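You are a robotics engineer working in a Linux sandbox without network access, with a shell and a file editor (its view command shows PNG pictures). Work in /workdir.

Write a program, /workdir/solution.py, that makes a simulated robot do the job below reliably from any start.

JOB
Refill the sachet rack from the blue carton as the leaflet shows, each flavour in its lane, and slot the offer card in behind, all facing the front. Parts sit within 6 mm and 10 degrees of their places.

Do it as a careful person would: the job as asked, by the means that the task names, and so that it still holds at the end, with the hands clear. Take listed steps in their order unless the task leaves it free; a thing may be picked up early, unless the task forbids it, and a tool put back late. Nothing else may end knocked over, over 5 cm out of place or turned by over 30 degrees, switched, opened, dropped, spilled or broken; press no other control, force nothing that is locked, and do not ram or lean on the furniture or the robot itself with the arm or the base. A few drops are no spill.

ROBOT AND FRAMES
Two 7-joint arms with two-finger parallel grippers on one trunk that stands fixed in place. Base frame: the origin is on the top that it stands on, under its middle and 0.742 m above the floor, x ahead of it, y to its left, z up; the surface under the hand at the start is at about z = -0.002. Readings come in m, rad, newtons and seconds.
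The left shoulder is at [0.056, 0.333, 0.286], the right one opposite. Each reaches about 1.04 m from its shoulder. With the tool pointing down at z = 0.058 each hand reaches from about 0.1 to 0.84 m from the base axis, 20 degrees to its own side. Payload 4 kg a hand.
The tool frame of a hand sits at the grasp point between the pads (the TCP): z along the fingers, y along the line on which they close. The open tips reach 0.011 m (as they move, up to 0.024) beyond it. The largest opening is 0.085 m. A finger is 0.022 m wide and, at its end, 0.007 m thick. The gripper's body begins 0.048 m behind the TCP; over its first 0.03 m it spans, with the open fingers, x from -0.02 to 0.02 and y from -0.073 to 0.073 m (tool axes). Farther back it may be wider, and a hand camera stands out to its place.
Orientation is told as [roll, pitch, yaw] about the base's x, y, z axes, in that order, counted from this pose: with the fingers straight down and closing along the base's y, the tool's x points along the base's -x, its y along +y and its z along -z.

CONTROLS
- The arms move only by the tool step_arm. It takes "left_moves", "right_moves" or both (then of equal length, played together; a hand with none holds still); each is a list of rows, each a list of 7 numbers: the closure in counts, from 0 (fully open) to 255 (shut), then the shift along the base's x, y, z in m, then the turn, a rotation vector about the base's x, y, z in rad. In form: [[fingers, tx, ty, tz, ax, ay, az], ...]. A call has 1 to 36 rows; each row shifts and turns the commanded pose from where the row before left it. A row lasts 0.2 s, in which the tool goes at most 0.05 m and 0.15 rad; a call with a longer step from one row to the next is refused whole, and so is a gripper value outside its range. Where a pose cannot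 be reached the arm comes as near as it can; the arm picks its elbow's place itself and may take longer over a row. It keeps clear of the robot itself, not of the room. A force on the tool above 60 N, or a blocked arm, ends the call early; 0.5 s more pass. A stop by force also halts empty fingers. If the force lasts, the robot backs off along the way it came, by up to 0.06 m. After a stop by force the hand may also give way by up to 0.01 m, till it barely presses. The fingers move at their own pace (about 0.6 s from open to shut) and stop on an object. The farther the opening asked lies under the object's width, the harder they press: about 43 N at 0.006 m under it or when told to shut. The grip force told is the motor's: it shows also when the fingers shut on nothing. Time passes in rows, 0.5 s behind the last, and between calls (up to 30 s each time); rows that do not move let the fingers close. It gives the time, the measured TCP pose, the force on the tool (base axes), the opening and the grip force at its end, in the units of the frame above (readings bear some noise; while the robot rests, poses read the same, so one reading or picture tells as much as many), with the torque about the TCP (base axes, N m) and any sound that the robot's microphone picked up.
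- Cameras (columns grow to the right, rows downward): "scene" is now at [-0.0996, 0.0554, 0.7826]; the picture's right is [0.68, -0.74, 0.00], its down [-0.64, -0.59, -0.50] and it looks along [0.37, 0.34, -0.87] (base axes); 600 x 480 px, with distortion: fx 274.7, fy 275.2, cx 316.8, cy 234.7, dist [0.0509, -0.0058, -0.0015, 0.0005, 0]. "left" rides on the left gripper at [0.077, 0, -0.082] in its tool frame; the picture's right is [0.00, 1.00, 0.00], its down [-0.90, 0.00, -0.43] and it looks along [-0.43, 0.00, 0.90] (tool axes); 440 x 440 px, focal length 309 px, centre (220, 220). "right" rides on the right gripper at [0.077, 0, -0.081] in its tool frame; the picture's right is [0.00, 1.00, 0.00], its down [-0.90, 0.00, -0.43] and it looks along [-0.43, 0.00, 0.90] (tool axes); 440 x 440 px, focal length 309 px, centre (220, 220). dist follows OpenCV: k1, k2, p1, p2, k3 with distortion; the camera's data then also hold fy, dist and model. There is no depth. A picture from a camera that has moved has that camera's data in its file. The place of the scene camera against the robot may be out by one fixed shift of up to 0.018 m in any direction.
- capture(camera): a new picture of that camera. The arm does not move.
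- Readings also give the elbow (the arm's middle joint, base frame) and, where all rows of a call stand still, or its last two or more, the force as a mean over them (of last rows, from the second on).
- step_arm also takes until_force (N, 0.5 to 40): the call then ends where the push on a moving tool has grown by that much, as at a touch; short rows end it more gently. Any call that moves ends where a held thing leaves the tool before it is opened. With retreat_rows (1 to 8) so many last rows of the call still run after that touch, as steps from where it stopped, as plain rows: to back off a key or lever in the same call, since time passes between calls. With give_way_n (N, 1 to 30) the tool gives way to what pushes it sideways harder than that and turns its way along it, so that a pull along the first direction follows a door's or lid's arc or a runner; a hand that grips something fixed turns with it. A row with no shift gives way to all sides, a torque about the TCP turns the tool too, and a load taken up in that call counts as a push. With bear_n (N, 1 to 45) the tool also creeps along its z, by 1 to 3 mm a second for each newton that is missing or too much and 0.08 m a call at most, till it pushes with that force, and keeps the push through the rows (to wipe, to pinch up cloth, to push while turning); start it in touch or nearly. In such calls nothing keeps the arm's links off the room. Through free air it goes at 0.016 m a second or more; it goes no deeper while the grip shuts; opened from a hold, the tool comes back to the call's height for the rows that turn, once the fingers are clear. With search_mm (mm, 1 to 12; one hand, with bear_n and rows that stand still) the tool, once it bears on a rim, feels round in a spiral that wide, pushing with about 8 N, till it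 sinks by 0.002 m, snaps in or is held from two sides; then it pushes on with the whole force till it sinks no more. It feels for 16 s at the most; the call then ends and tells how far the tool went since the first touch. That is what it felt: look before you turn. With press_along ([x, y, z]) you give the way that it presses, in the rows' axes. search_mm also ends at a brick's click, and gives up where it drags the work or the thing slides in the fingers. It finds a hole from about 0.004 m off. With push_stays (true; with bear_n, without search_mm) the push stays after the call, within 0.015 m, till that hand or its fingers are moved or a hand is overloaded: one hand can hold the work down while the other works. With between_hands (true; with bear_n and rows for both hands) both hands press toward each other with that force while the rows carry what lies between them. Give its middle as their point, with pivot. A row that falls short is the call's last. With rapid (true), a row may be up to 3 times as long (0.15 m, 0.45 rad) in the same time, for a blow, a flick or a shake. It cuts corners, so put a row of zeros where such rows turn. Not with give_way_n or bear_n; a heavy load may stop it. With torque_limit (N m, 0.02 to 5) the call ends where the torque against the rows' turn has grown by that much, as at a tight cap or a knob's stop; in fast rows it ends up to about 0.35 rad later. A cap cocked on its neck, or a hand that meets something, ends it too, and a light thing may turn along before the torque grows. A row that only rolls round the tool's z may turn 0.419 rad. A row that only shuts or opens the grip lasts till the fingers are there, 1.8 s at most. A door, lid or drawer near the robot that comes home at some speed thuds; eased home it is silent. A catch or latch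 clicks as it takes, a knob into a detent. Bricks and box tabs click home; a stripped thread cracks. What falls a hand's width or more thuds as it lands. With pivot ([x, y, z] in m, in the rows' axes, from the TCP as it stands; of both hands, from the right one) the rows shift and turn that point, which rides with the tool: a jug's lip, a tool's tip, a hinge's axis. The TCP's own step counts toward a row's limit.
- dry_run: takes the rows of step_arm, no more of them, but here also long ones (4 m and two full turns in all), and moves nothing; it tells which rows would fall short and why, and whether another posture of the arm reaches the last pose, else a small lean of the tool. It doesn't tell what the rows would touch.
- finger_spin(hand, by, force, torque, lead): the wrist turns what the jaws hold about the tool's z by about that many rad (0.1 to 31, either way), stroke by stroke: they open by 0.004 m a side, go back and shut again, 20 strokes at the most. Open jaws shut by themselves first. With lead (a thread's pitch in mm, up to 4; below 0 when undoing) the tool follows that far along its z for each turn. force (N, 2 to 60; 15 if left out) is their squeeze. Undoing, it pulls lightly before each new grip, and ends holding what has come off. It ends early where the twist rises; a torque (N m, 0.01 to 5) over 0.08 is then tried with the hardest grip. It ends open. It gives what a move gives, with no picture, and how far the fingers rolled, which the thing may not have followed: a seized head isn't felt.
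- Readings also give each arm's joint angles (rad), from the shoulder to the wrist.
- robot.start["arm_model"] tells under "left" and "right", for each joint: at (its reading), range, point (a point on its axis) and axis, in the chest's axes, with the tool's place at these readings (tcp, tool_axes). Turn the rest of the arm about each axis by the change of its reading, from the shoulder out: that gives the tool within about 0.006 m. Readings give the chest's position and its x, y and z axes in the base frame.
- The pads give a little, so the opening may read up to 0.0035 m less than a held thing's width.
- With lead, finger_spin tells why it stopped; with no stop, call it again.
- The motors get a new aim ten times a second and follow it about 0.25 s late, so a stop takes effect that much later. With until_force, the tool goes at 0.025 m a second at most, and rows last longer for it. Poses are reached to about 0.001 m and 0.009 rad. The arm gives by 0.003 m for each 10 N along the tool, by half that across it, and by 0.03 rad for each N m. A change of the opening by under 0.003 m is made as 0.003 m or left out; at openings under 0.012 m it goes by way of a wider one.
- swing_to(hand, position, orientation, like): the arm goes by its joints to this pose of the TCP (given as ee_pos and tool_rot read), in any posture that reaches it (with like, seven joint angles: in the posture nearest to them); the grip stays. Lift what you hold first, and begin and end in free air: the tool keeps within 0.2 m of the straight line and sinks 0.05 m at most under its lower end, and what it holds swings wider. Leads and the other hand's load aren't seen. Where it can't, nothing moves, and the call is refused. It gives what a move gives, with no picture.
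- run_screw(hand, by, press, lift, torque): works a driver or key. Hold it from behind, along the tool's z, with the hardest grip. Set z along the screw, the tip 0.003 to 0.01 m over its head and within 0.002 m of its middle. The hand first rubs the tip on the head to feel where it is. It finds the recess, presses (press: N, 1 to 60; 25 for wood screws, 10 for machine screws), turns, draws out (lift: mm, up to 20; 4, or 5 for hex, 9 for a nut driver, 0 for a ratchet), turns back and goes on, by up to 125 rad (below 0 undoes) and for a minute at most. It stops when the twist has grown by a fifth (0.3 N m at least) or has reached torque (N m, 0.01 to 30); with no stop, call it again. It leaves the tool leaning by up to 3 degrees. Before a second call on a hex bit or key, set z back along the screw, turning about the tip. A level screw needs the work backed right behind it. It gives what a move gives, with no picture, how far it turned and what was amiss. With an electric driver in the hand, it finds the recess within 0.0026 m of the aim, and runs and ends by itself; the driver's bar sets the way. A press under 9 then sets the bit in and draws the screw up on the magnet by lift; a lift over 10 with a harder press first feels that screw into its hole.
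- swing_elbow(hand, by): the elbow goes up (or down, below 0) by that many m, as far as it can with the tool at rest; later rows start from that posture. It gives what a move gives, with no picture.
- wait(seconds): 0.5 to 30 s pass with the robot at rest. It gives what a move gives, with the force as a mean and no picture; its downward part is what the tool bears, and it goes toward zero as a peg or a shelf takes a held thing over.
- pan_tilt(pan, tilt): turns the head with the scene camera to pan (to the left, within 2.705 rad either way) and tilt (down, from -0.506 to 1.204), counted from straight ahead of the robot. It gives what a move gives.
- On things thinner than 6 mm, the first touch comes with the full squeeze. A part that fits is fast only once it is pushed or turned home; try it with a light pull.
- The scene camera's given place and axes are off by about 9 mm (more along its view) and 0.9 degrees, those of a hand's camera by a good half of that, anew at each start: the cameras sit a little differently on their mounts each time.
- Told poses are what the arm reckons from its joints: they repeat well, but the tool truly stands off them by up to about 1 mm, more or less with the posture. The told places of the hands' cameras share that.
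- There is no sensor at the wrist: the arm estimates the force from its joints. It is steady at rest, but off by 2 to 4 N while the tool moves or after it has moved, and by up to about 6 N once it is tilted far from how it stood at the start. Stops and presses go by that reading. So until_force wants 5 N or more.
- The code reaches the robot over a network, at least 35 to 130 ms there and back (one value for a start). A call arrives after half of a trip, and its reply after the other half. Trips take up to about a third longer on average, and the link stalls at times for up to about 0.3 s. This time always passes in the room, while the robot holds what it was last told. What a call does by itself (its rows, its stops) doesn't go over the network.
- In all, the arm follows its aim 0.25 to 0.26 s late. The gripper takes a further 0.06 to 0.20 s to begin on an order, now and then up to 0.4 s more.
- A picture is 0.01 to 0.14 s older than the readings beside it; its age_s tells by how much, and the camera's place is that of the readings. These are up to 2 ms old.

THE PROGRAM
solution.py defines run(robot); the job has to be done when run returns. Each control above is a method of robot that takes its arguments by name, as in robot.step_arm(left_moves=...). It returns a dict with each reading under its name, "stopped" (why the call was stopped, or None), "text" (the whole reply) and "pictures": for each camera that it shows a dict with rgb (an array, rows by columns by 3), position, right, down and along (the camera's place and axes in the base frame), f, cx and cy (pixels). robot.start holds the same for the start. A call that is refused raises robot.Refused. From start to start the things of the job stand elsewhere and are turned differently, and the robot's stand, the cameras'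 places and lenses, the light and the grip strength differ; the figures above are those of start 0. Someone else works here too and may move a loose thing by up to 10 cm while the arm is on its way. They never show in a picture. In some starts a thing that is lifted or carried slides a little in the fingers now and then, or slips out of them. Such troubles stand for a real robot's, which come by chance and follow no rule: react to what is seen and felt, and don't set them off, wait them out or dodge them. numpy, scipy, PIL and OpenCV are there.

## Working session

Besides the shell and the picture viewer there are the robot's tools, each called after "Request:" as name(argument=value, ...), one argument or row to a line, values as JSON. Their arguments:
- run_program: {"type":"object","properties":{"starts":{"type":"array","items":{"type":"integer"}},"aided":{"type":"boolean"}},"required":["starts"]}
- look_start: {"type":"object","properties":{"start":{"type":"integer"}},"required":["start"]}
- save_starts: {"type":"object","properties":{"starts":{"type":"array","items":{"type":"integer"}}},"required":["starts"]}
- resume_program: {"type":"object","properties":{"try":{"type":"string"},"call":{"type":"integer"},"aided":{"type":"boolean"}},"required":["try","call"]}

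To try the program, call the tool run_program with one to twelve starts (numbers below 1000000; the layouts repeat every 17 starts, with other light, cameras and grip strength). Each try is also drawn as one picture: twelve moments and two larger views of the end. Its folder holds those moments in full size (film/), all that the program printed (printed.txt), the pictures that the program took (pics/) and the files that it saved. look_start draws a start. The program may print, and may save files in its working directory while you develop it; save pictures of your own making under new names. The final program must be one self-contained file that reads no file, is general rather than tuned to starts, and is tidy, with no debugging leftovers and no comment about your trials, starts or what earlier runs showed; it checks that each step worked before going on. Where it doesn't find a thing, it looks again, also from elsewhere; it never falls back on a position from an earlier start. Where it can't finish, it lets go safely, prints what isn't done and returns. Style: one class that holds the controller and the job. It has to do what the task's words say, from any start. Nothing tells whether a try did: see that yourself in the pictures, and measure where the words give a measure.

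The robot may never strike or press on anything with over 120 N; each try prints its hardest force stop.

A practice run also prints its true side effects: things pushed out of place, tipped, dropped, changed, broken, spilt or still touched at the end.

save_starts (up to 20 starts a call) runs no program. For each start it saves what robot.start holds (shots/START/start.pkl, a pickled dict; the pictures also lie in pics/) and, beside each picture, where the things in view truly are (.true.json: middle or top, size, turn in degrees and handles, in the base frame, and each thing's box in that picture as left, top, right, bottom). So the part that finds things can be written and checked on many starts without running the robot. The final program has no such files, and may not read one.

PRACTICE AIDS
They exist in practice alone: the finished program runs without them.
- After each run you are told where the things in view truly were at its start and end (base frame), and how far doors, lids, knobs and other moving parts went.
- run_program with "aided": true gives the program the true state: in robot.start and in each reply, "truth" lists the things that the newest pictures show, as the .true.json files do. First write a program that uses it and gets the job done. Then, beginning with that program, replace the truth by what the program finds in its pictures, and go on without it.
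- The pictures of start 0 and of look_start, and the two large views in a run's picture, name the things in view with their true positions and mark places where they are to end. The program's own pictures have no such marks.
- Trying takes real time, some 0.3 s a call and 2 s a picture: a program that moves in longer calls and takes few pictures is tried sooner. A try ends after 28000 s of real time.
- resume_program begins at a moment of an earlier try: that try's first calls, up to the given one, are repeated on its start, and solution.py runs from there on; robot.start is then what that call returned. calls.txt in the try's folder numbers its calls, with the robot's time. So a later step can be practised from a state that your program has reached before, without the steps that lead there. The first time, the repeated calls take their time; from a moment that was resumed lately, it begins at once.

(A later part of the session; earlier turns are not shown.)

View /workdir/v/a.png

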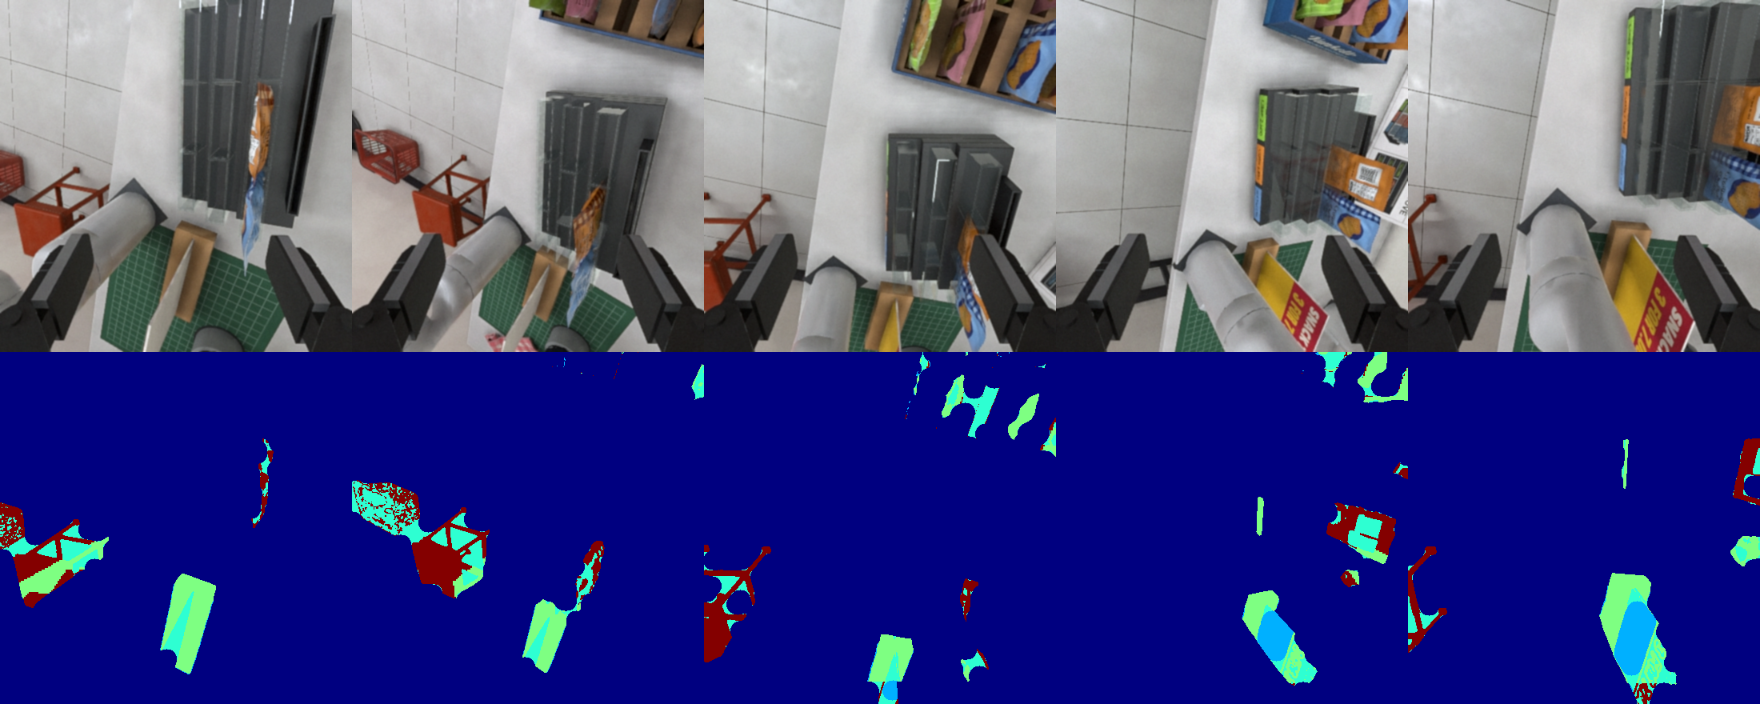

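```bash
cd /workdir && ls && wc -l src/* && cat build.sh && cat src/1_head.py
```

```text
F.pkl
F1.pkl
F2.pkl
P.pkl
R.pkl
T.pkl
__pycache__
an4.py
build.sh
dev.py
e1.py
e2.py
e3.py
e4.py
ed.py
ev.py
explib.py
fallback_final.py
fitgeo.py
geo.py
kin.py
lib.py
lib_old.py
loc.py
mkdata.py
mont.py
ortho.py
ortho2.py
pics
prof.py
runs
sd.py
shots
solution.py
src
src_old1
src_old2
src_old3
start0
strays.pkl
summ.py
t1.py
t10.py
t11.py
t12.py
t13.py
t14.py
t15.py
t16.py
t17.py
t18.py
t19.py
t2.py
t20.py
t21.py
t22.py
t23.py
t24.py
t25.py
t26.py
t26b.py
t27.py
t28.py
t29.py
t3.py
t30.py
t31.py
t32.py
t33.py
t34.py
t4.py
t5.py
t6.py
t7.py
t8.py
t9.py
v
viz.py
x.npy
x_drop.py
x_flat.py
x_move.py
  289 src/1_head.py
  276 src/2_vision.py
  157 src/3_ctrl.py
  260 src/4_look.py
   61 src/5_stray.py
  335 src/6_job.py
 1378 total
#!/bin/bash
# build.sh dev [extra.py] | build.sh final
cd /workdir
cat src/*.py dev.py > lib.py
if [ "$1" = final ]; then cat src/*.py | grep -v '# DEV$' > solution.py
elif [ "$1" = dev ]; then cat src/*.py dev.py $2 > solution.py; fi
python3 -m py_compile solution.py lib.py
"""Refill the sachet rack from the blue carton and slot the offer card in behind.

The leaflet asks for the back row, the middle row, the front row and then the card.
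Poses are 4 x 4 matrices in the base frame and lengths are in metres. Seen from its
front, a thing's own x runs to the right, its y to the back and its z up. The rack, the
carton and the card holder have their origin on the counter; sachets and the card in
their middle.
"""
from collections import namedtuple
from contextlib import suppress
from itertools import permutations, product
from types import SimpleNamespace

import cv2
import numpy as np
from numpy.linalg import inv, norm
from scipy.linalg import eigvalsh
from scipy.optimize import least_squares
from scipy.spatial import Delaunay
from scipy.spatial.transform import Rotation


# ---------------------------------------------------------------- geometry

def shift(x=0.0, y=0.0, z=0.0):
    pose = np.eye(4)
    pose[:3, 3] = x, y, z
    return pose


def turn(x=0.0, y=0.0, z=0.0):
    pose = np.eye(4)
    pose[:3, :3] = cv2.Rodrigues(np.array([x, y, z], float))[0]
    return pose


def nudge(six):
    return shift(*six[:3]) @ turn(*six[3:])


def nudges(sixes):
    return np.array([nudge(six) for six in sixes])


def apply(pose, points):
    return np.asarray(points) @ pose[:3, :3].T + pose[:3, 3]


def turn_between(start, end):
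    return Rotation.from_matrix(end[:3, :3] @ start[:3, :3].T).as_rotvec()


def at_height(pose, z):
    return shift(z=z - pose[2, 3]) @ pose


def unit(vectors):
    return vectors / (norm(vectors, axis=-1, keepdims=True) + 1e-12)


def wrap(angle):
    return (angle + np.pi) % (2 * np.pi) - np.pi


def grid(*axes):
    return np.stack(np.meshgrid(*axes, indexing="ij"), -1).reshape(-1, len(axes))


def span(half, count):
    return np.linspace(-half, half, count)


def box(x, y, z):
    """A box as its low and high corner; a single number stands for minus to plus it."""
    return np.array([(-v, v) if np.isscalar(v) else sorted(v) for v in (x, y, z)]).T


def grown(corners, margin):
    return corners + np.array([[-1], [1]]) * margin


def crossing(eye, points, pose, corners):
    """Where the rays from eye (0) to points (1) enter a box; infinite where they miss."""
    to_box = inv(pose)
    start = apply(to_box, eye)
    hits = (corners[:, None] - start) / (apply(to_box, points) - start + 1e-12)
    enter, leave = hits.min(0).max(1), hits.max(0).min(1)
    return np.where((enter < leave) & (leave > 0), enter, np.inf)


def gaps(poses, corners, obstacle_pose, obstacle):
    """For a box at each of many poses, how far it is at least from another; below 0 where they may overlap."""
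    def apart(relative, first, second):
        middle = relative[:, :3, :3] @ first.mean(0) + relative[:, :3, 3] - second.mean(0)
        return (abs(middle) - (abs(relative[:, :3, :3]) @ np.ptp(first, axis=0) + np.ptp(second, axis=0)) / 2).max(1)

    relative = inv(obstacle_pose) @ poses
    return np.maximum(apart(relative, corners, obstacle), apart(inv(relative), obstacle, corners))


def edge_points(start, end, normal_a, normal_b):
    """Samples of the edge between two faces: rows of point, tangent and both normals."""
    start, end = np.array(start, float), np.array(end, float)
    count = max(2, int(norm(end - start) / 0.006))
    along = (np.arange(count)[:, None] + 0.8) / (count + 0.6)
    rest = np.r_[unit(end - start), normal_a, normal_b]
    return np.c_[start + along * (end - start), np.tile(rest, (count, 1))]


def box_edges(corners, foot=True):
    (x0, y0, z0), (x1, y1, z1) = corners
    ring = [(x0, y0), (x1, y0), (x1, y1), (x0, y1), (x0, y0)]
    sides = [(0, -1, 0), (1, 0, 0), (0, 1, 0), (-1, 0, 0)]
    edges = []
    for i, side in enumerate(sides):
        edges.append(edge_points((*ring[i], z1), (*ring[i + 1], z1), side, (0, 0, 1)))
        edges.append(edge_points((*ring[i], z0), (*ring[i], z1), side, sides[i - 1]))
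        if foot:
            edges.append(edge_points((*ring[i], z0), (*ring[i + 1], z0), side, (0, 0, -1)))
    return np.vstack(edges)


def stair_edges(half_width, profile):
    """The outer edges of a (y, z) profile, listed from the front foot over the top."""
    edges = []
    for a, b in zip(profile, profile[1:] + profile[:1]):
        normal = unit(np.array([0, a[1] - b[1], b[0] - a[0]]))
        for x in (-half_width, half_width):
            edges.append(edge_points((x, *a), (x, *b), (np.sign(x), 0, 0), normal))
    for y, z in profile[:2] + profile[-2:]:
        edges.append(edge_points((-half_width, y, z), (half_width, y, z),
                                 (0, np.sign(y), 0), (0, 0, 1 if z else -1)))
    return np.vstack(edges)


# ---------------------------------------------------------------- the things

FAR = 9.0
HALF_TURN = turn(z=np.pi)
FACINGS = (np.eye(4), HALF_TURN)
SACHET = box(0.038, 0.0085, 0.0615)
CRACKER = box(0.03, (-0.011, -0.006), (-0.008, 0.052))      # pictured on each front
UPPER_FACE = grid(span(0.84, 24), np.linspace(0.39, 0.9, 12))     # x and z, 1 at the edge
WHOLE_FACE = grid(span(0.9, 24), span(0.93, 40))
CARD = box(0.09, 0.0015, 0.1)
CARTON = box(0.09, 0.122, (0, 0.062))
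HOLDER = box(0.1, 0.035, (0, 0.03))
CARD_SLOT = box(0.095, (0.068, 0.08), (0.07, 0.116))
LABELS = box(0.135, (-0.086, -0.083), (0, 0.032))
POCKET_WALLS = box(0.0435, 0.0125, (-0.0615, -0.0095))       # from a sachet's seat
COUNTER, WALL = box(2, 2, (-1, 0)), box(2, (0.45, 1), 1)     # from the rack, as are the zones
LEAFLET_ZONE, CARD_ZONE = box((-0.3, 0.4), (0.2, 0.5), (0, 0.27)), box((0.14, 0.5), 0.25, (0, 0.21))
STEPS = [(-0.0835, 0.03), (-0.035, 0.05), (0.011, 0.07)]
RACK_PROFILE = [(-0.0835, 0), (-0.0835, 0.03), (-0.035, 0.03), (-0.035, 0.05),
                (0.011, 0.05), (0.011, 0.07), (0.0835, 0.07), (0.0835, 0)]
LANES = (-0.087, 0.0, 0.087)

# A place where something stands upright: in which thing, where in it, and how deep.
Socket = namedtuple("Socket", "thing x y floor depth")
POCKETS = [Socket("rack", x, y, floor, 0.052)       # in the order of filling
           for y, floor in ((0.034, 0.07), (-0.012, 0.05), (-0.058, 0.03)) for x in LANES[::-1]]
SLOTS = [Socket("carton", x, y, 0.004, 0.051)
         for x in (0.043, -0.043) for y in (0.1, 0.06, 0.02, -0.02, -0.06, -0.1)]
CARD_REST = Socket("holder", 0.0, 0.0, 0.006, 0.024)
CARD_PLACE = Socket("rack", 0.0, 0.074, 0.07, 0.046)

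# What stands in a socket: "card" or a flavour, and its pose from the proper seat there.
Item = namedtuple("Item", "kind offset")
HUES = {"lime": (58, 110), "corn": (8, 40), "sea salt": (175, 240), "plum": (-52, 8)}

# "ink" weighs red, green and blue so that the thing stands out from what is behind it.
MODELS = {
    "rack": SimpleNamespace(
        solids=[box(0.135, (y, 0.0835), (0, z)) for y, z in STEPS] + [CARD_SLOT],
        edges=np.vstack([stair_edges(0.135, RACK_PROFILE), box_edges(CARD_SLOT, foot=False)]),
        ink=(-0.5, -0.3, -0.2), outline=(0.135, 0.0835, 0.05)),
    "carton": SimpleNamespace(
        solids=[CARTON], edges=box_edges(CARTON),
        ink=(-1.2, 0.0, 0.3), outline=(0.09, 0.122, 0.06)),
    "holder": SimpleNamespace(
        solids=[HOLDER], edges=box_edges(HOLDER),
        ink=(1.0, 0.0, -1.0), outline=(0.1, 0.035, 0.03)),
    "card": SimpleNamespace(solids=[CARD], edges=box_edges(CARD), ink=None),
}


def shape(kind):
    return CARD if kind == "card" else SACHET


def describe(target):
    if target == CARD_PLACE:
        return "the offer card"
    row, lane = divmod(POCKETS.index(target), len(LANES))
    return f"the {('right', 'middle', 'left')[lane]} sachet of the {('back', 'middle', 'front')[row]} row"


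def sockets_for(kind):
    return [CARD_REST, CARD_PLACE] if kind == "card" else SLOTS + POCKETS


# ---------------------------------------------------------------- the robot

DOWN = np.diag([-1.0, 1.0, -1.0, 1.0])
UPPER_ARM, FOREARM, WRIST_TO_TCP = 0.421, 0.314, 0.31
REACH = (0.25, 0.727)
WRIST_BEND, WRIST_ROLL, ELBOW_DRIFT = 1.88, 3.2, 0.6
ROWS_PER_CALL, ROW_TURN = 36, 0.13
WRIST = [box(0.05, 0.05, (-0.36, -0.16)), box(0.04, 0.045, (-0.16, -0.085)),
         box((0.02, 0.105), 0.03, (-0.135, -0.083))]        # with the camera, in the tool frame
FULLY_OPEN = 0.0852
JAWS_WIDE, JAWS_CLEAR, JAWS_ON_FACES, JAWS_ON_EDGES = 0.055, 0.029, 0.0095, 0.064
GRIP_DEPTH = 0.041
HOVER = 0.025                       # of an item's foot over the rim that it goes into
TOUCH_FORCE = 7.0
OVERVIEW = (0, 0.07, 0.38)
MEETING = (0.33, 0.1, 0.41)         # where the hands pass a sachet between them
WAITING = (0.33, 0.36, 0.38)        # where the left hand keeps out of the way meanwhile
BEFORE = shift(z=-0.065)            # from a grip, where the hand begins to close in
SACHET_OFFSETS = [(x, 0) for x in (0, 0.006, -0.008, 0.009, -0.012, 0.003, -0.003)] + [(0, 0.007), (0, -0.007)]
CARD_OFFSETS = [(x, y) for x in (0, 0.0035, -0.0035) for y in (0, 0.0025, -0.0025)] + [(0.007, 0), (-0.007, 0)]


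def fingertip(width):
    """How far the fingertips reach beyond the TCP at this opening."""
    return np.sqrt(0.0571 ** 2 - (width / 2 - 0.005) ** 2) - 0.0325


def gripper_boxes(width):
    """The gripper's body, the fingers and their links, in the tool frame."""
    tip, half = fingertip(width), width / 2
    boxes = [box(0.02, 0.045 + width / 3, (-0.085, -0.048))]
    for side in (-1, 1):
        for x, out, low, high in ((0.011, 0.0075, 0.038, 0.0), (0.014, 0.014, 0.038, 0.02),
                                  (0.02, 0.024, 0.052, 0.038), (0.02, 0.033, 0.075, 0.052)):
            boxes.append(box(x, (side * half, side * (half + out)), (tip - low, tip - high)))
    return boxes


def top_grip(corners, lean):
    """The tool's pose in a flat thing's frame when it pinches the top edge."""
    return shift(z=corners[1, 2] - GRIP_DEPTH + 0.02 * abs(lean)) @ turn(y=lean) @ DOWN @ shift(z=-fingertip(0))


def pinches(tips, closing):
    """The tool's poses, either way round, that put the fingertips at these poses."""
    return np.array([tip @ facing @ shift(z=-fingertip(closing)) for tip in tips for facing in FACINGS])


def on_bulge(tip):
    """Whether fingers that end at this pose on a sachet's face reach well past its thin seams."""
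    return (abs(apply(tip, [0, 0, -0.006])) < 0.82 * SACHET[1]).all()


ALL_ROUND = np.arange(24) * np.pi / 12
FACE_TIPS = [shift(x, 0, z) @ turn(y=angle) for x, z, angle in product(span(0.026, 5), span(0.048, 5), ALL_ROUND)]
FACE_GRIPS = pinches(filter(on_bulge, FACE_TIPS), JAWS_ON_FACES)
EDGE_GRIPS = pinches((shift(z=z) @ turn(x=angle) @ turn(z=np.pi / 2) @ shift(z=depth)
                      for z, angle, depth in product((-0.025, 0.025), ALL_ROUND, (0.005, 0.002))), JAWS_ON_EDGES)
STRAY_GRIPS = [(FACE_GRIPS, 0.034, JAWS_ON_FACES), (FACE_GRIPS, 0.022, JAWS_ON_FACES),       # opening, closing
               (EDGE_GRIPS, FULLY_OPEN, JAWS_ON_EDGES)]


def meeting_pose(left_grip, right_grip):
    """An item's pose between the hands, such that both lean towards it alike."""
    aligned, _ = Rotation.align_vectors([(0.5, -1, -0.87), (0.5, 1, -0.87)], [left_grip[:3, 2], right_grip[:3, 2]])
    pose = turn(*aligned.as_rotvec())
    return shift(*MEETING - (pose @ right_grip)[:3, 3]) @ pose


def upright(tool, place):
    """A tool pose at a place, pointing straight down, with the spin of another."""
    return shift(*place) @ turn(z=tilt_and_spin(tool)[1]) @ DOWN


def clearance(poses, width, obstacles):
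    """For each of many tool poses, the least gap between the hand and the obstacles."""
    parts = WRIST + gripper_boxes(width)
    return np.min([gaps(poses, part, *obstacle) for part in parts for obstacle in obstacles], axis=0)


def tilt_and_spin(pose):
    """A tool orientation as a spin about the vertical, followed by a tilt."""
    axis = np.cross([0, 0, -1], pose[:3, 2])
    tilt = unit(axis) * np.arctan2(norm(axis), -pose[2, 2])
    level = turn(*-tilt) @ pose @ DOWN
    return tilt, np.arctan2(level[1, 0], level[0, 0])
```

```bash
cd /workdir && cat src/5_stray.py
```

```text
    # ------------------------------------------------------------ finding a sachet that slipped

    def slim_solids(self):
        """The known solids, with the sachets as thin as they are at the top."""
        return [(pose, corners * (1, 0.6, 1) if corners is SACHET else corners) for pose, corners in self.solids()]

    def stray_views(self, x, y, yaw=0.0):
        """Pictures from all round a spot in the rack's frame, kept off the wall and the arm's own shoulder."""
        frame = self.things["rack"] @ shift(min(x, -0.03), np.clip(y, -0.15, 0.1)) @ turn(z=yaw)
        pitch = np.clip(-2 * x, 0, 0.4)
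        return [self.look_from(frame, *vantage) for vantage in (
            ((0.1, 0.13, 0.3), 0, -0.35, pitch), ((-0.04, 0.17, 0.32), 0, -0.5), ((-0.1, 0.03, 0.3),),
            ((-0.04, -0.17, 0.3), 0, 0.5), ((0.1, -0.08, 0.3), 0, 0.2, pitch))]

    def spot_stray(self, views, flavour):
        """The pose of a sachet that is not accounted for, but for half turns; None if there is none."""
        rack, carton = self.things["rack"], self.things["carton"]
        lookalikes = [(rack, LABELS)]
        if flavour == "sea salt":
            lookalikes.append((carton, grown(CARTON, (0.003, 0.003, -0.006))))
        if flavour == "corn":
            lookalikes.append((rack, CARD_ZONE))
        for socket, item in self.standing.items():
            if item.kind == flavour:
                lookalikes.append((self.pose_in(socket), grown(SACHET, 0.003)))
            elif flavour == "corn":
                lookalikes.append((self.pose_in(socket), CRACKER))
        evidence = [sachet_evidence(view, flavour, self.slim_solids(), lookalikes, carton, self.cardboard)
                    for view in views]
        pose, score = fit_stray(views, evidence, np.linspace(carton[:3, 3], rack[:3, 3], 3))
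        self.log("EVENT stray", flavour, round(score, 2), np.round(apply(inv(self.things["rack"]), pose[:3, 3]), 3), self.check_loose(pose))  # DEV
        return pose if score > 0.04 else None

    def right_way_round(self, views, pose):
        """Of the four poses with this outline, the one that the print on the faces agrees with."""
        def likeness(trial):
            faces = [face_colours(views, trial @ facing, self.slim_solids(), part=WHOLE_FACE) for facing in FACINGS]
            return sum(print_match(face, face is faces[0]) for face in faces if face)

        trials = [pose @ upending @ facing for upending in (np.eye(4), turn(y=np.pi)) for facing in FACINGS]
        self.log("EVENT faces", np.round(sorted(map(likeness, trials)), 2), self.check_loose(max(trials, key=likeness)))  # DEV
        return max(trials, key=likeness)

    def find_stray(self, flavour):
        """Search where it last was, then along the counter, and measure the sachet from close by."""
        likely = (inv(self.things["rack"]) @ self.last_known)[:2, 3]
        for x, y in (likely, (-0.3, 0), (-0.15, 0.1), (-0.15, -0.15), (0.08, 0)):
            views = self.stray_views(x, y)
            for name in ("rack", "carton"):
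                if not any(self.still_there(name, view) for view in views):
                    self.locate(name, self.things[name])
            pose = self.spot_stray(views, flavour)
            if pose is not None:
                local = inv(self.things["rack"]) @ pose
                yaw = np.arctan(-local[0, 1] / (local[1, 1] + 1e-9)) * norm(local[:2, 1])
                views += self.stray_views(*local[:2, 3], yaw)
                pose = self.spot_stray(views, flavour)
            if pose is not None:
                return self.right_way_round(views, pose)
        raise RuntimeError(f"a {flavour} sachet slipped away and is nowhere to be seen")
```

```bash
cd /workdir && cat src/6_job.py
```

```text
    # ------------------------------------------------------------ handling

    def best_grip(self, corners, stations):
        """The top pinch, leaning as little as it can, with which the arm reaches all the stations."""
        usual = stations[0][:3, 0] @ self.things["rack"][:3, 0] > 0
        options = []
        for lean, reverse in product(span(0.42, 15), (False, True)):
            grip = (HALF_TURN if reverse == usual else np.eye(4)) @ top_grip(corners, lean)
            margin = min(self.reach_margin(pose @ grip) for pose in stations)
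            options.append((abs(lean) + 0.3 * reverse - 30 * min(margin, 0.012), grip))
        for cost, grip in sorted(options, key=lambda option: option[0])[:16]:
            if self.can_follow(*[pose @ grip for pose in stations]):
                self.log("grip", round(cost + 0.36, 2), np.round(grip[0, ::2], 2))  # DEV
                return grip
        raise RuntimeError("no grip reaches both the item and its place")

    def carry_route(self, start, target):
        """An item's way from where it is: up, to a place with a view of the rack, then to above its own."""
        rack = self.things["rack"]
        from_carton = target != CARD_PLACE and apply(inv(rack), start[:3, 3])[0] < -0.16
        in_the_way = [other for other in self.standing if other in SLOTS or not from_carton or other.y == target.y
                      and other.x < target.x]
        top = max([self.counter + 0.127] + [self.seat(other)[2, 3] + SACHET[1, 2] for other in in_the_way])
        outlook = shift(-0.02, 0.015) if target == CARD_PLACE else shift(-0.178, target.y)
        level = top + 0.028 + shape(self.wanted(target))[1, 2]
        return [at_height(pose, level) for pose in (start, rack @ outlook, self.seat(target))]

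    def close_on(self, pose, width, hand="left"):
        """Close in on a tool pose, stopping at a touch, and close the jaws; tells whether they hold something."""
        self.move(pose, hand=hand, step=0.01, until_force=TOUCH_FORCE)
        if norm((self.tool(hand) - pose)[:3, 3]) > 0.008:
            self.log('EVENT blocked', hand)  # DEV
            return False
        self.set_jaws(width, hand)
        self.log("pinch" if self.grips(hand) else "EVENT no pinch", hand, self.reading[f"{hand}_gripper_width"], self.reading[f"{hand}_grasp_force"], np.round((self.tool(hand) - pose)[:3, 3], 3))  # DEV
        return self.grips(hand)

    def take(self, kind, pose, grip, width):
        """Pinch an item with the left hand, or draw back if that fails; tells whether it is held."""
        self.last_known = pose
        if self.close_on(pose @ grip, width):
            self.held = Item(kind, inv(self.aim["left"]) @ pose)
            self.log("taken", self.check_held())  # DEV
        else:
            self.let_go()
        return self.held is not None

    def still_held(self):
        if self.held:
            self.last_known = self.aim["left"] @ self.held.offset
        if not self.grips():
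            self.log("EVENT lost", np.round(apply(inv(self.things["rack"]), self.tool()[:3, 3]), 3)) if self.held and self.jaws["left"] in (0, JAWS_ON_FACES, JAWS_ON_EDGES) else None  # DEV
            self.held = None
        return self.held is not None

    def let_go(self, hand="left"):
        """Open just enough and draw back: straight up, or along the fingers where they lean far."""
        self.set_jaws(np.clip(self.reading[f"{hand}_gripper_width"] + 0.012, 0.02, FULLY_OPEN), hand)
        here = self.aim[hand]
        self.still_held()
        upright = hand == "left" and here[2, 2] < -0.88
        self.move(self.drawn_in(shift(z=0.07) @ here) if upright else here @ BEFORE, hand=hand, step=0.02)

    def pick(self, source, target):
        """Draw an item out of its socket with a grip that suits the target."""
        kind = self.standing[source].kind
        for found_anew in (False, True):
            stands = self.pose_in(source)
            route = self.carry_route(stands, target)
            grip = self.best_grip(shape(kind), [route[0], stands, *route, self.seat(target)])
            self.jaws["left"] = JAWS_CLEAR
            self.travel(shift(z=0.1) @ stands @ grip)
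            if self.still_there(source.thing, self.look()) or found_anew:
                break
            self.locate(source.thing, self.things[source.thing])
        del self.standing[source]
        if self.take(kind, stands, grip, 0.0 if kind == "card" else JAWS_ON_FACES):
            self.move(shift(z=source.depth + 0.005) @ stands @ grip, step=0.015)

    def stand_in(self, target, offsets):
        """Lower the held item into its place and let go; off a rim, it tries the next of the offsets."""
        kind, in_tool = self.held
        foot = [0, 0, shape(kind)[0, 2]]
        for x, y in offsets:
            goal = self.seat(target) @ shift(x, y)
            self.move(shift(z=target.depth + HOVER) @ goal @ inv(in_tool), step=0.02)
            if not self.still_held():
                break
            self.log("above", self.check_held())  # DEV
            way = apply(goal, foot) - apply(self.tool() @ in_tool, foot) - [0, 0, 0.002]
            self.move(shift(*way) @ self.aim["left"], step=0.005, until_force=TOUCH_FORCE)
            short = (self.tool() @ in_tool - goal)[2, 3]
            self.log("lower", x, y, round(short, 4), self.check_held())  # DEV
            if self.still_held() and short < target.depth - 0.015:
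                self.let_go()
                self.standing[target] = Item(kind, np.eye(4))
                return True
        return False

    def carry_to(self, target):
        """Bring the held item to just above its place, seeing on the way that the rack has stayed."""
        grip = inv(self.held.offset)
        lifted, outlook, _ = self.carry_route(self.aim["left"] @ self.held.offset, target)
        self.move(lifted @ grip, outlook @ grip, step=0.03)
        self.unwind()
        if self.still_held() and not self.still_there("rack", self.look()):
            self.follow_rack()
        above = shift(z=target.depth + HOVER) @ self.seat(target) @ grip
        if self.still_held():
            self.move(self.drawn_in(at_height(above, self.aim["left"][2, 3])), step=0.03)
        return self.still_held() and self.move(above, step=0.01, until_force=2 * TOUCH_FORCE)

    def deliver(self, target):
        """Tells whether the held item went into its place. After a first miss the rack is looked at again."""
        offsets = CARD_OFFSETS if target == CARD_PLACE else SACHET_OFFSETS
        return any(self.still_held() and self.carry_to(target) and self.stand_in(target, tries)
                   for tries in (offsets[:1], offsets))

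    def set_down(self, hand="left"):
        """Lower whatever the hand holds till it rests on something, and let go."""
        if self.grips(hand):
            self.move(at_height(self.aim[hand], self.counter + 0.03), hand=hand, step=0.005, until_force=TOUCH_FORCE)
            self.let_go(hand)

    # ------------------------------------------------------------ getting back what slipped

    def stray_grips(self, pose, least_room):
        """Grips that reach a sachet at this pose with the hand clear of all else, best first."""
        rack = self.things["rack"]
        obstacles = (self.slim_solids() + [(rack, COUNTER), (rack, WALL)]
                     + [(self.seat(pocket), POCKET_WALLS) for pocket in POCKETS])
        options = []
        for grips, opening, closing in STRAY_GRIPS:
            grips = grips[clearance(grips, opening, [(np.eye(4), SACHET)]) > 0.003]
            tools = pose @ grips
            room = np.minimum(clearance(tools, opening, obstacles), clearance(tools @ BEFORE, opening, obstacles))
            caution = clearance(tools, opening, [(rack, LEAFLET_ZONE), (rack, CARD_ZONE)])
            reach = np.array([self.reach_margin(tool) for tool in tools])
            off_middle = norm((grips @ shift(z=fingertip(closing) - 0.008))[:, :3, 3] / SACHET[1], axis=1)
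            costs = (tools[:, 2, 2] + 0.2 * grips[:, 2, 2] + 0.5 * off_middle ** 2 - 10 * (opening - closing)
                     - 150 * np.minimum(room, 0.005) - 20 * np.minimum(reach, 0.02) - 10 * np.minimum(caution, 0))
            usable = (room > least_room) & (reach > 0)
            options += [(cost, grip, opening, closing) for cost, grip in zip(costs[usable], grips[usable])]
        return [option[1:] for option in sorted(options, key=lambda option: option[0])]

    def freeing_slide(self, pose):
        """The shift and turn along the counter, and not off it, that make most room to grip a flat sachet."""
        solids, middle = self.solids(), shift(*pose[:3, 3])
        stands = solids + [(shift(*self.shoulder["left"]), box(0.03, 0.03, 0)), (self.things["rack"], LEAFLET_ZONE)]
        footing = [apply(place, grid(*grown(corners, 0.015).T)) for place, corners in stands + [(middle, box(0, 0, 0))]]
        amounts = grid(span(0.06, 13), span(0.06, 13), [0], [0], [0], span(1.2, 9))
        slides = middle @ nudges(amounts) @ inv(middle)
        ends = slides @ pose
        downward = EDGE_GRIPS[np.argsort((pose @ EDGE_GRIPS)[:, 2, 2])[:8]]
        for_hand = np.max([clearance(ends @ grip, FULLY_OPEN, solids) for grip in downward], axis=0)
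        room = np.min([for_hand] + [gaps(ends, SACHET, *solid) for solid in solids], axis=0)
        room[Delaunay(np.vstack(footing)[:, :2]).find_simplex(ends[:, :2, 3]) < 0] = -FAR
        self.log("EVENT drag", amounts[np.argmax(np.minimum(room, 0.015) - abs(amounts) @ (0.05, 0.05, 0, 0, 0, 0.003))], round(room.max(), 3))  # DEV
        return slides[np.argmax(np.minimum(room, 0.015) - abs(amounts) @ (0.05, 0.05, 0, 0, 0, 0.003))]

    def drag_clear(self, pose):
        """Slide a sachet that lies flat against something into the open, under the fingertips."""
        slide = self.freeing_slide(pose)
        presses = pinches((shift(*pose[:3, 3]) @ turn(z=spin) @ turn(y=lean) @ DOWN
                           for spin, lean in product(ALL_ROUND, (0, 0.2, 0.4))), JAWS_CLEAR)
        room = clearance(presses, JAWS_CLEAR, self.solids())
        reach = [min(self.reach_margin(press), self.reach_margin(slide @ press), 0.02) for press in presses]
        press = presses[np.argmax(2 * np.minimum(room, 0.01) + reach - 0.03 * presses[:, 2, 2])]
        self.jaws["left"] = JAWS_CLEAR
        self.travel(shift(z=0.2) @ press)
        self.move(press, until_force=TOUCH_FORCE)
        if norm((self.tool() - press)[:3, 3]) < 0.015:
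            self.move(slide @ self.aim["left"], step=0.004, bear_n=6.0, press_along=[0, 0, -1])
        self.rise(0.25)

    def pick_up(self, flavour, pose):
        """Take a stray sachet however it lies and lift it clear; tells whether it is held."""
        lies_flat = pose[2, 3] < self.counter + 0.018
        grips = self.stray_grips(pose, 0.002 if lies_flat else -0.007)
        if lies_flat and not grips:
            self.drag_clear(pose)
            return False
        for grip, opening, closing in grips[:60]:
            before = pose @ grip @ BEFORE
            overhead = self.drawn_in(upright(before, (*before[:2, 3], self.counter + 0.35)))
            if self.can_follow(overhead, before, pose @ grip):
                break
        else:
            raise RuntimeError(f"a {flavour} sachet lies where the hand cannot take it")
        self.log("EVENT plan", opening, "tilt", np.round(np.degrees(np.arccos([-(pose @ grip)[2, 2], -grip[2, 2]]))), np.round((grip @ shift(z=fingertip(closing)))[:3, 3], 3))  # DEV
        self.jaws["left"] = opening
        self.travel(overhead)
        if self.move(before, until_force=TOUCH_FORCE) and self.take(flavour, pose, grip, closing):
            self.move(shift(z=0.02) @ before, step=0.01)
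        self.move(overhead, step=0.02)
        return self.still_held()

    def helping_grip(self, left_grips):
        """A grip for the right hand that keeps clear of each of the left's and that both arms reach."""
        left_hand = [(grip, part) for grip, width in zip(left_grips, (self.jaws["left"], JAWS_ON_FACES))
                     for part in WRIST + gripper_boxes(width + 0.005)]
        grips = FACE_GRIPS[clearance(FACE_GRIPS, JAWS_WIDE, [(np.eye(4), SACHET)]) > 0.01]
        room = np.min([clearance(grips, width, left_hand) for width in (JAWS_ON_FACES, JAWS_WIDE)], axis=0)
        in_line = np.max([abs(grips[:, :3, 2] @ grip[:3, 2]) for grip in left_grips], axis=0)
        off_middle = norm((grips @ shift(z=0.012))[:, :3, 3], axis=1)
        costs = in_line + 20 * off_middle - 100 * np.minimum(room, 0.015)
        for grip in grips[[i for i in np.argsort(costs) if room[i] > 0.003 and in_line[i] < 0.9][:30]]:
            meetings = [meeting_pose(left_grip, grip) for left_grip in left_grips]
            if (self.can_follow(*[meeting @ grip for meeting in meetings], hand="right")
                    and all(self.can_follow(upright(meeting @ own, WAITING), meeting @ own @ BEFORE, meeting @ own)
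                            for meeting, own in zip(meetings, left_grips))):
                self.log("EVENT helping", np.round((grip @ shift(z=0.024))[:3, 3], 3), np.round(np.degrees(np.arccos([grip[:3, 2] @ g[:3, 2] for g in left_grips]))), round(room[[np.allclose(g, grip) for g in grips]][0], 3))  # DEV
                return grip
        raise RuntimeError("the hands cannot pass the sachet between them")

    def change_grip(self, new_grip):
        """Let the right hand hold the sachet while the left takes it anew."""
        kind, old_grip = self.held.kind, inv(self.held.offset)
        right_grip = self.helping_grip([old_grip, new_grip])
        first, second = meeting_pose(old_grip, right_grip), meeting_pose(new_grip, right_grip)
        self.jaws["right"] = JAWS_WIDE
        self.move(first @ right_grip @ BEFORE, hand="right")
        self.move(upright(first @ old_grip, WAITING))
        self.unwind()
        self.move(first @ old_grip @ BEFORE, first @ old_grip)
        if self.still_held() and self.close_on(first @ right_grip, JAWS_ON_FACES, "right"):
            self.log("EVENT passed", self.check_held())  # DEV
            self.let_go()
            self.move(upright(self.aim["left"], WAITING))
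            self.move(second @ right_grip, hand="right")
            second = self.aim["right"] @ inv(right_grip)
            self.jaws["left"] = JAWS_WIDE
            self.travel(upright(second @ new_grip, WAITING))
            self.move(second @ new_grip @ BEFORE)
            self.take(kind, second, new_grip, JAWS_ON_FACES)
        if self.still_held():
            self.let_go("right")
            self.log("EVENT retaken", self.check_held())  # DEV
        self.move(upright(self.aim["left"], WAITING))
        self.park_right_arm()
        self.set_down("right")

    def retrieve(self, flavour, target):
        """Find a sachet that got away. Note it if it stands in a socket, or else get hold of its top."""
        pose = self.last_known = self.find_stray(flavour)
        for socket, facing in product(SLOTS + POCKETS, FACINGS):
            seat = self.seat(socket) @ facing
            top_off = apply(inv(seat) @ pose, [0, 0, 0.05]) - [0, 0, 0.05]
            if socket not in self.standing and norm(top_off) < 0.015 and norm(turn_between(seat, pose)) < 0.2:
                self.log("EVENT stands", socket[:3], facing[0, 0])  # DEV
                self.standing[socket] = Item(flavour, facing)
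                return
        if gaps(pose[None], SACHET, self.things["rack"], CARD_ZONE)[0] < 0:
            self.find_card()
        if self.pick_up(flavour, pose):
            seat = self.seat(target)
            stations = [self.things["rack"] @ shift(-0.18, target.y, 0.3), shift(z=0.16) @ seat, seat]
            grip = inv(self.held.offset)
            by_the_top = abs(grip[1, 1]) > 0.9 and grip[2, 2] < -0.9 and grip[2, 3] > 0.04
            if not (by_the_top and self.can_follow(*[station @ grip for station in stations])):
                self.change_grip(self.best_grip(SACHET, stations))
            if self.still_held() and self.held.offset[2, 2] < -0.9:
                self.move(stations[0] @ inv(self.held.offset))
            else:
                self.set_down()

    # ------------------------------------------------------------ the job

    def wanted(self, target):
        return "card" if target == CARD_PLACE else self.lanes[target.x]

    def is_done(self, socket):
        item = self.standing.get(socket) if socket.thing == "rack" else None
        return item is not None and item.kind == self.wanted(socket) and item.offset[0, 0] > 0

    def source_of(self, kind):
        """Where to take the next item from: a misplaced one first, then those that need the most room."""
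        sources = [socket for socket, item in self.standing.items() if item.kind == kind and not self.is_done(socket)]
        if not sources:
            raise RuntimeError(f"there is no {kind} to take")
        return min(sources, key=lambda socket: (socket.thing != "rack", self.standing[socket].offset[0, 0] > 0,
                                                -norm(self.seat(socket)[:3, 3] - self.shoulder["left"])))

    def confirm(self, target, strayed):
        """Look whether the item just let go stands in its place, and strike it off if it does not."""
        kind = self.wanted(target)
        if kind == "card":
            self.read_card(target, self.views_round(self.seat(target) @ shift(z=CARD[0, 2])))
        elif not self.sachet_stands(target, kind, check_print=strayed):
            del self.standing[target]
        return target in self.standing

    def fill(self, target):
        """Get the right item into one place of the rack, going after it if it gets away."""
        kind = self.wanted(target)
        self.jaws["left"] = FULLY_OPEN
        if kind == "card":
            self.find_card()
        stock = self.count(kind)
        for _ in range(8):
            strayed = self.count(kind) < stock
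            if not strayed:
                self.pick(self.source_of(kind), target)
            elif kind != "card":
                self.retrieve(kind, target)
            elif not self.confirm(target, strayed):
                self.find_card()
            if self.deliver(target):
                self.confirm(target, strayed)
            self.set_down()
            self.jaws["left"] = FULLY_OPEN
            if self.is_done(target):
                return
        raise RuntimeError(f"{describe(target)} does not stay in its place")

    def run(self):
        targets = POCKETS + [CARD_PLACE]
        try:
            self.park_right_arm()
            self.survey()
            for target in targets:
                self.fill(target)
        except (RuntimeError, self.robot.Refused) as trouble:
            print(f"Giving up: {trouble}.")
            self.log("SAY", trouble)  # DEV
        with suppress(self.robot.Refused):
            self.set_down()
            self.rise(0.35)
        for target in targets:
            if not self.is_done(target):
                print(f"Not done: {describe(target)}.")


def run(robot):
    RackFiller(robot).run()
```

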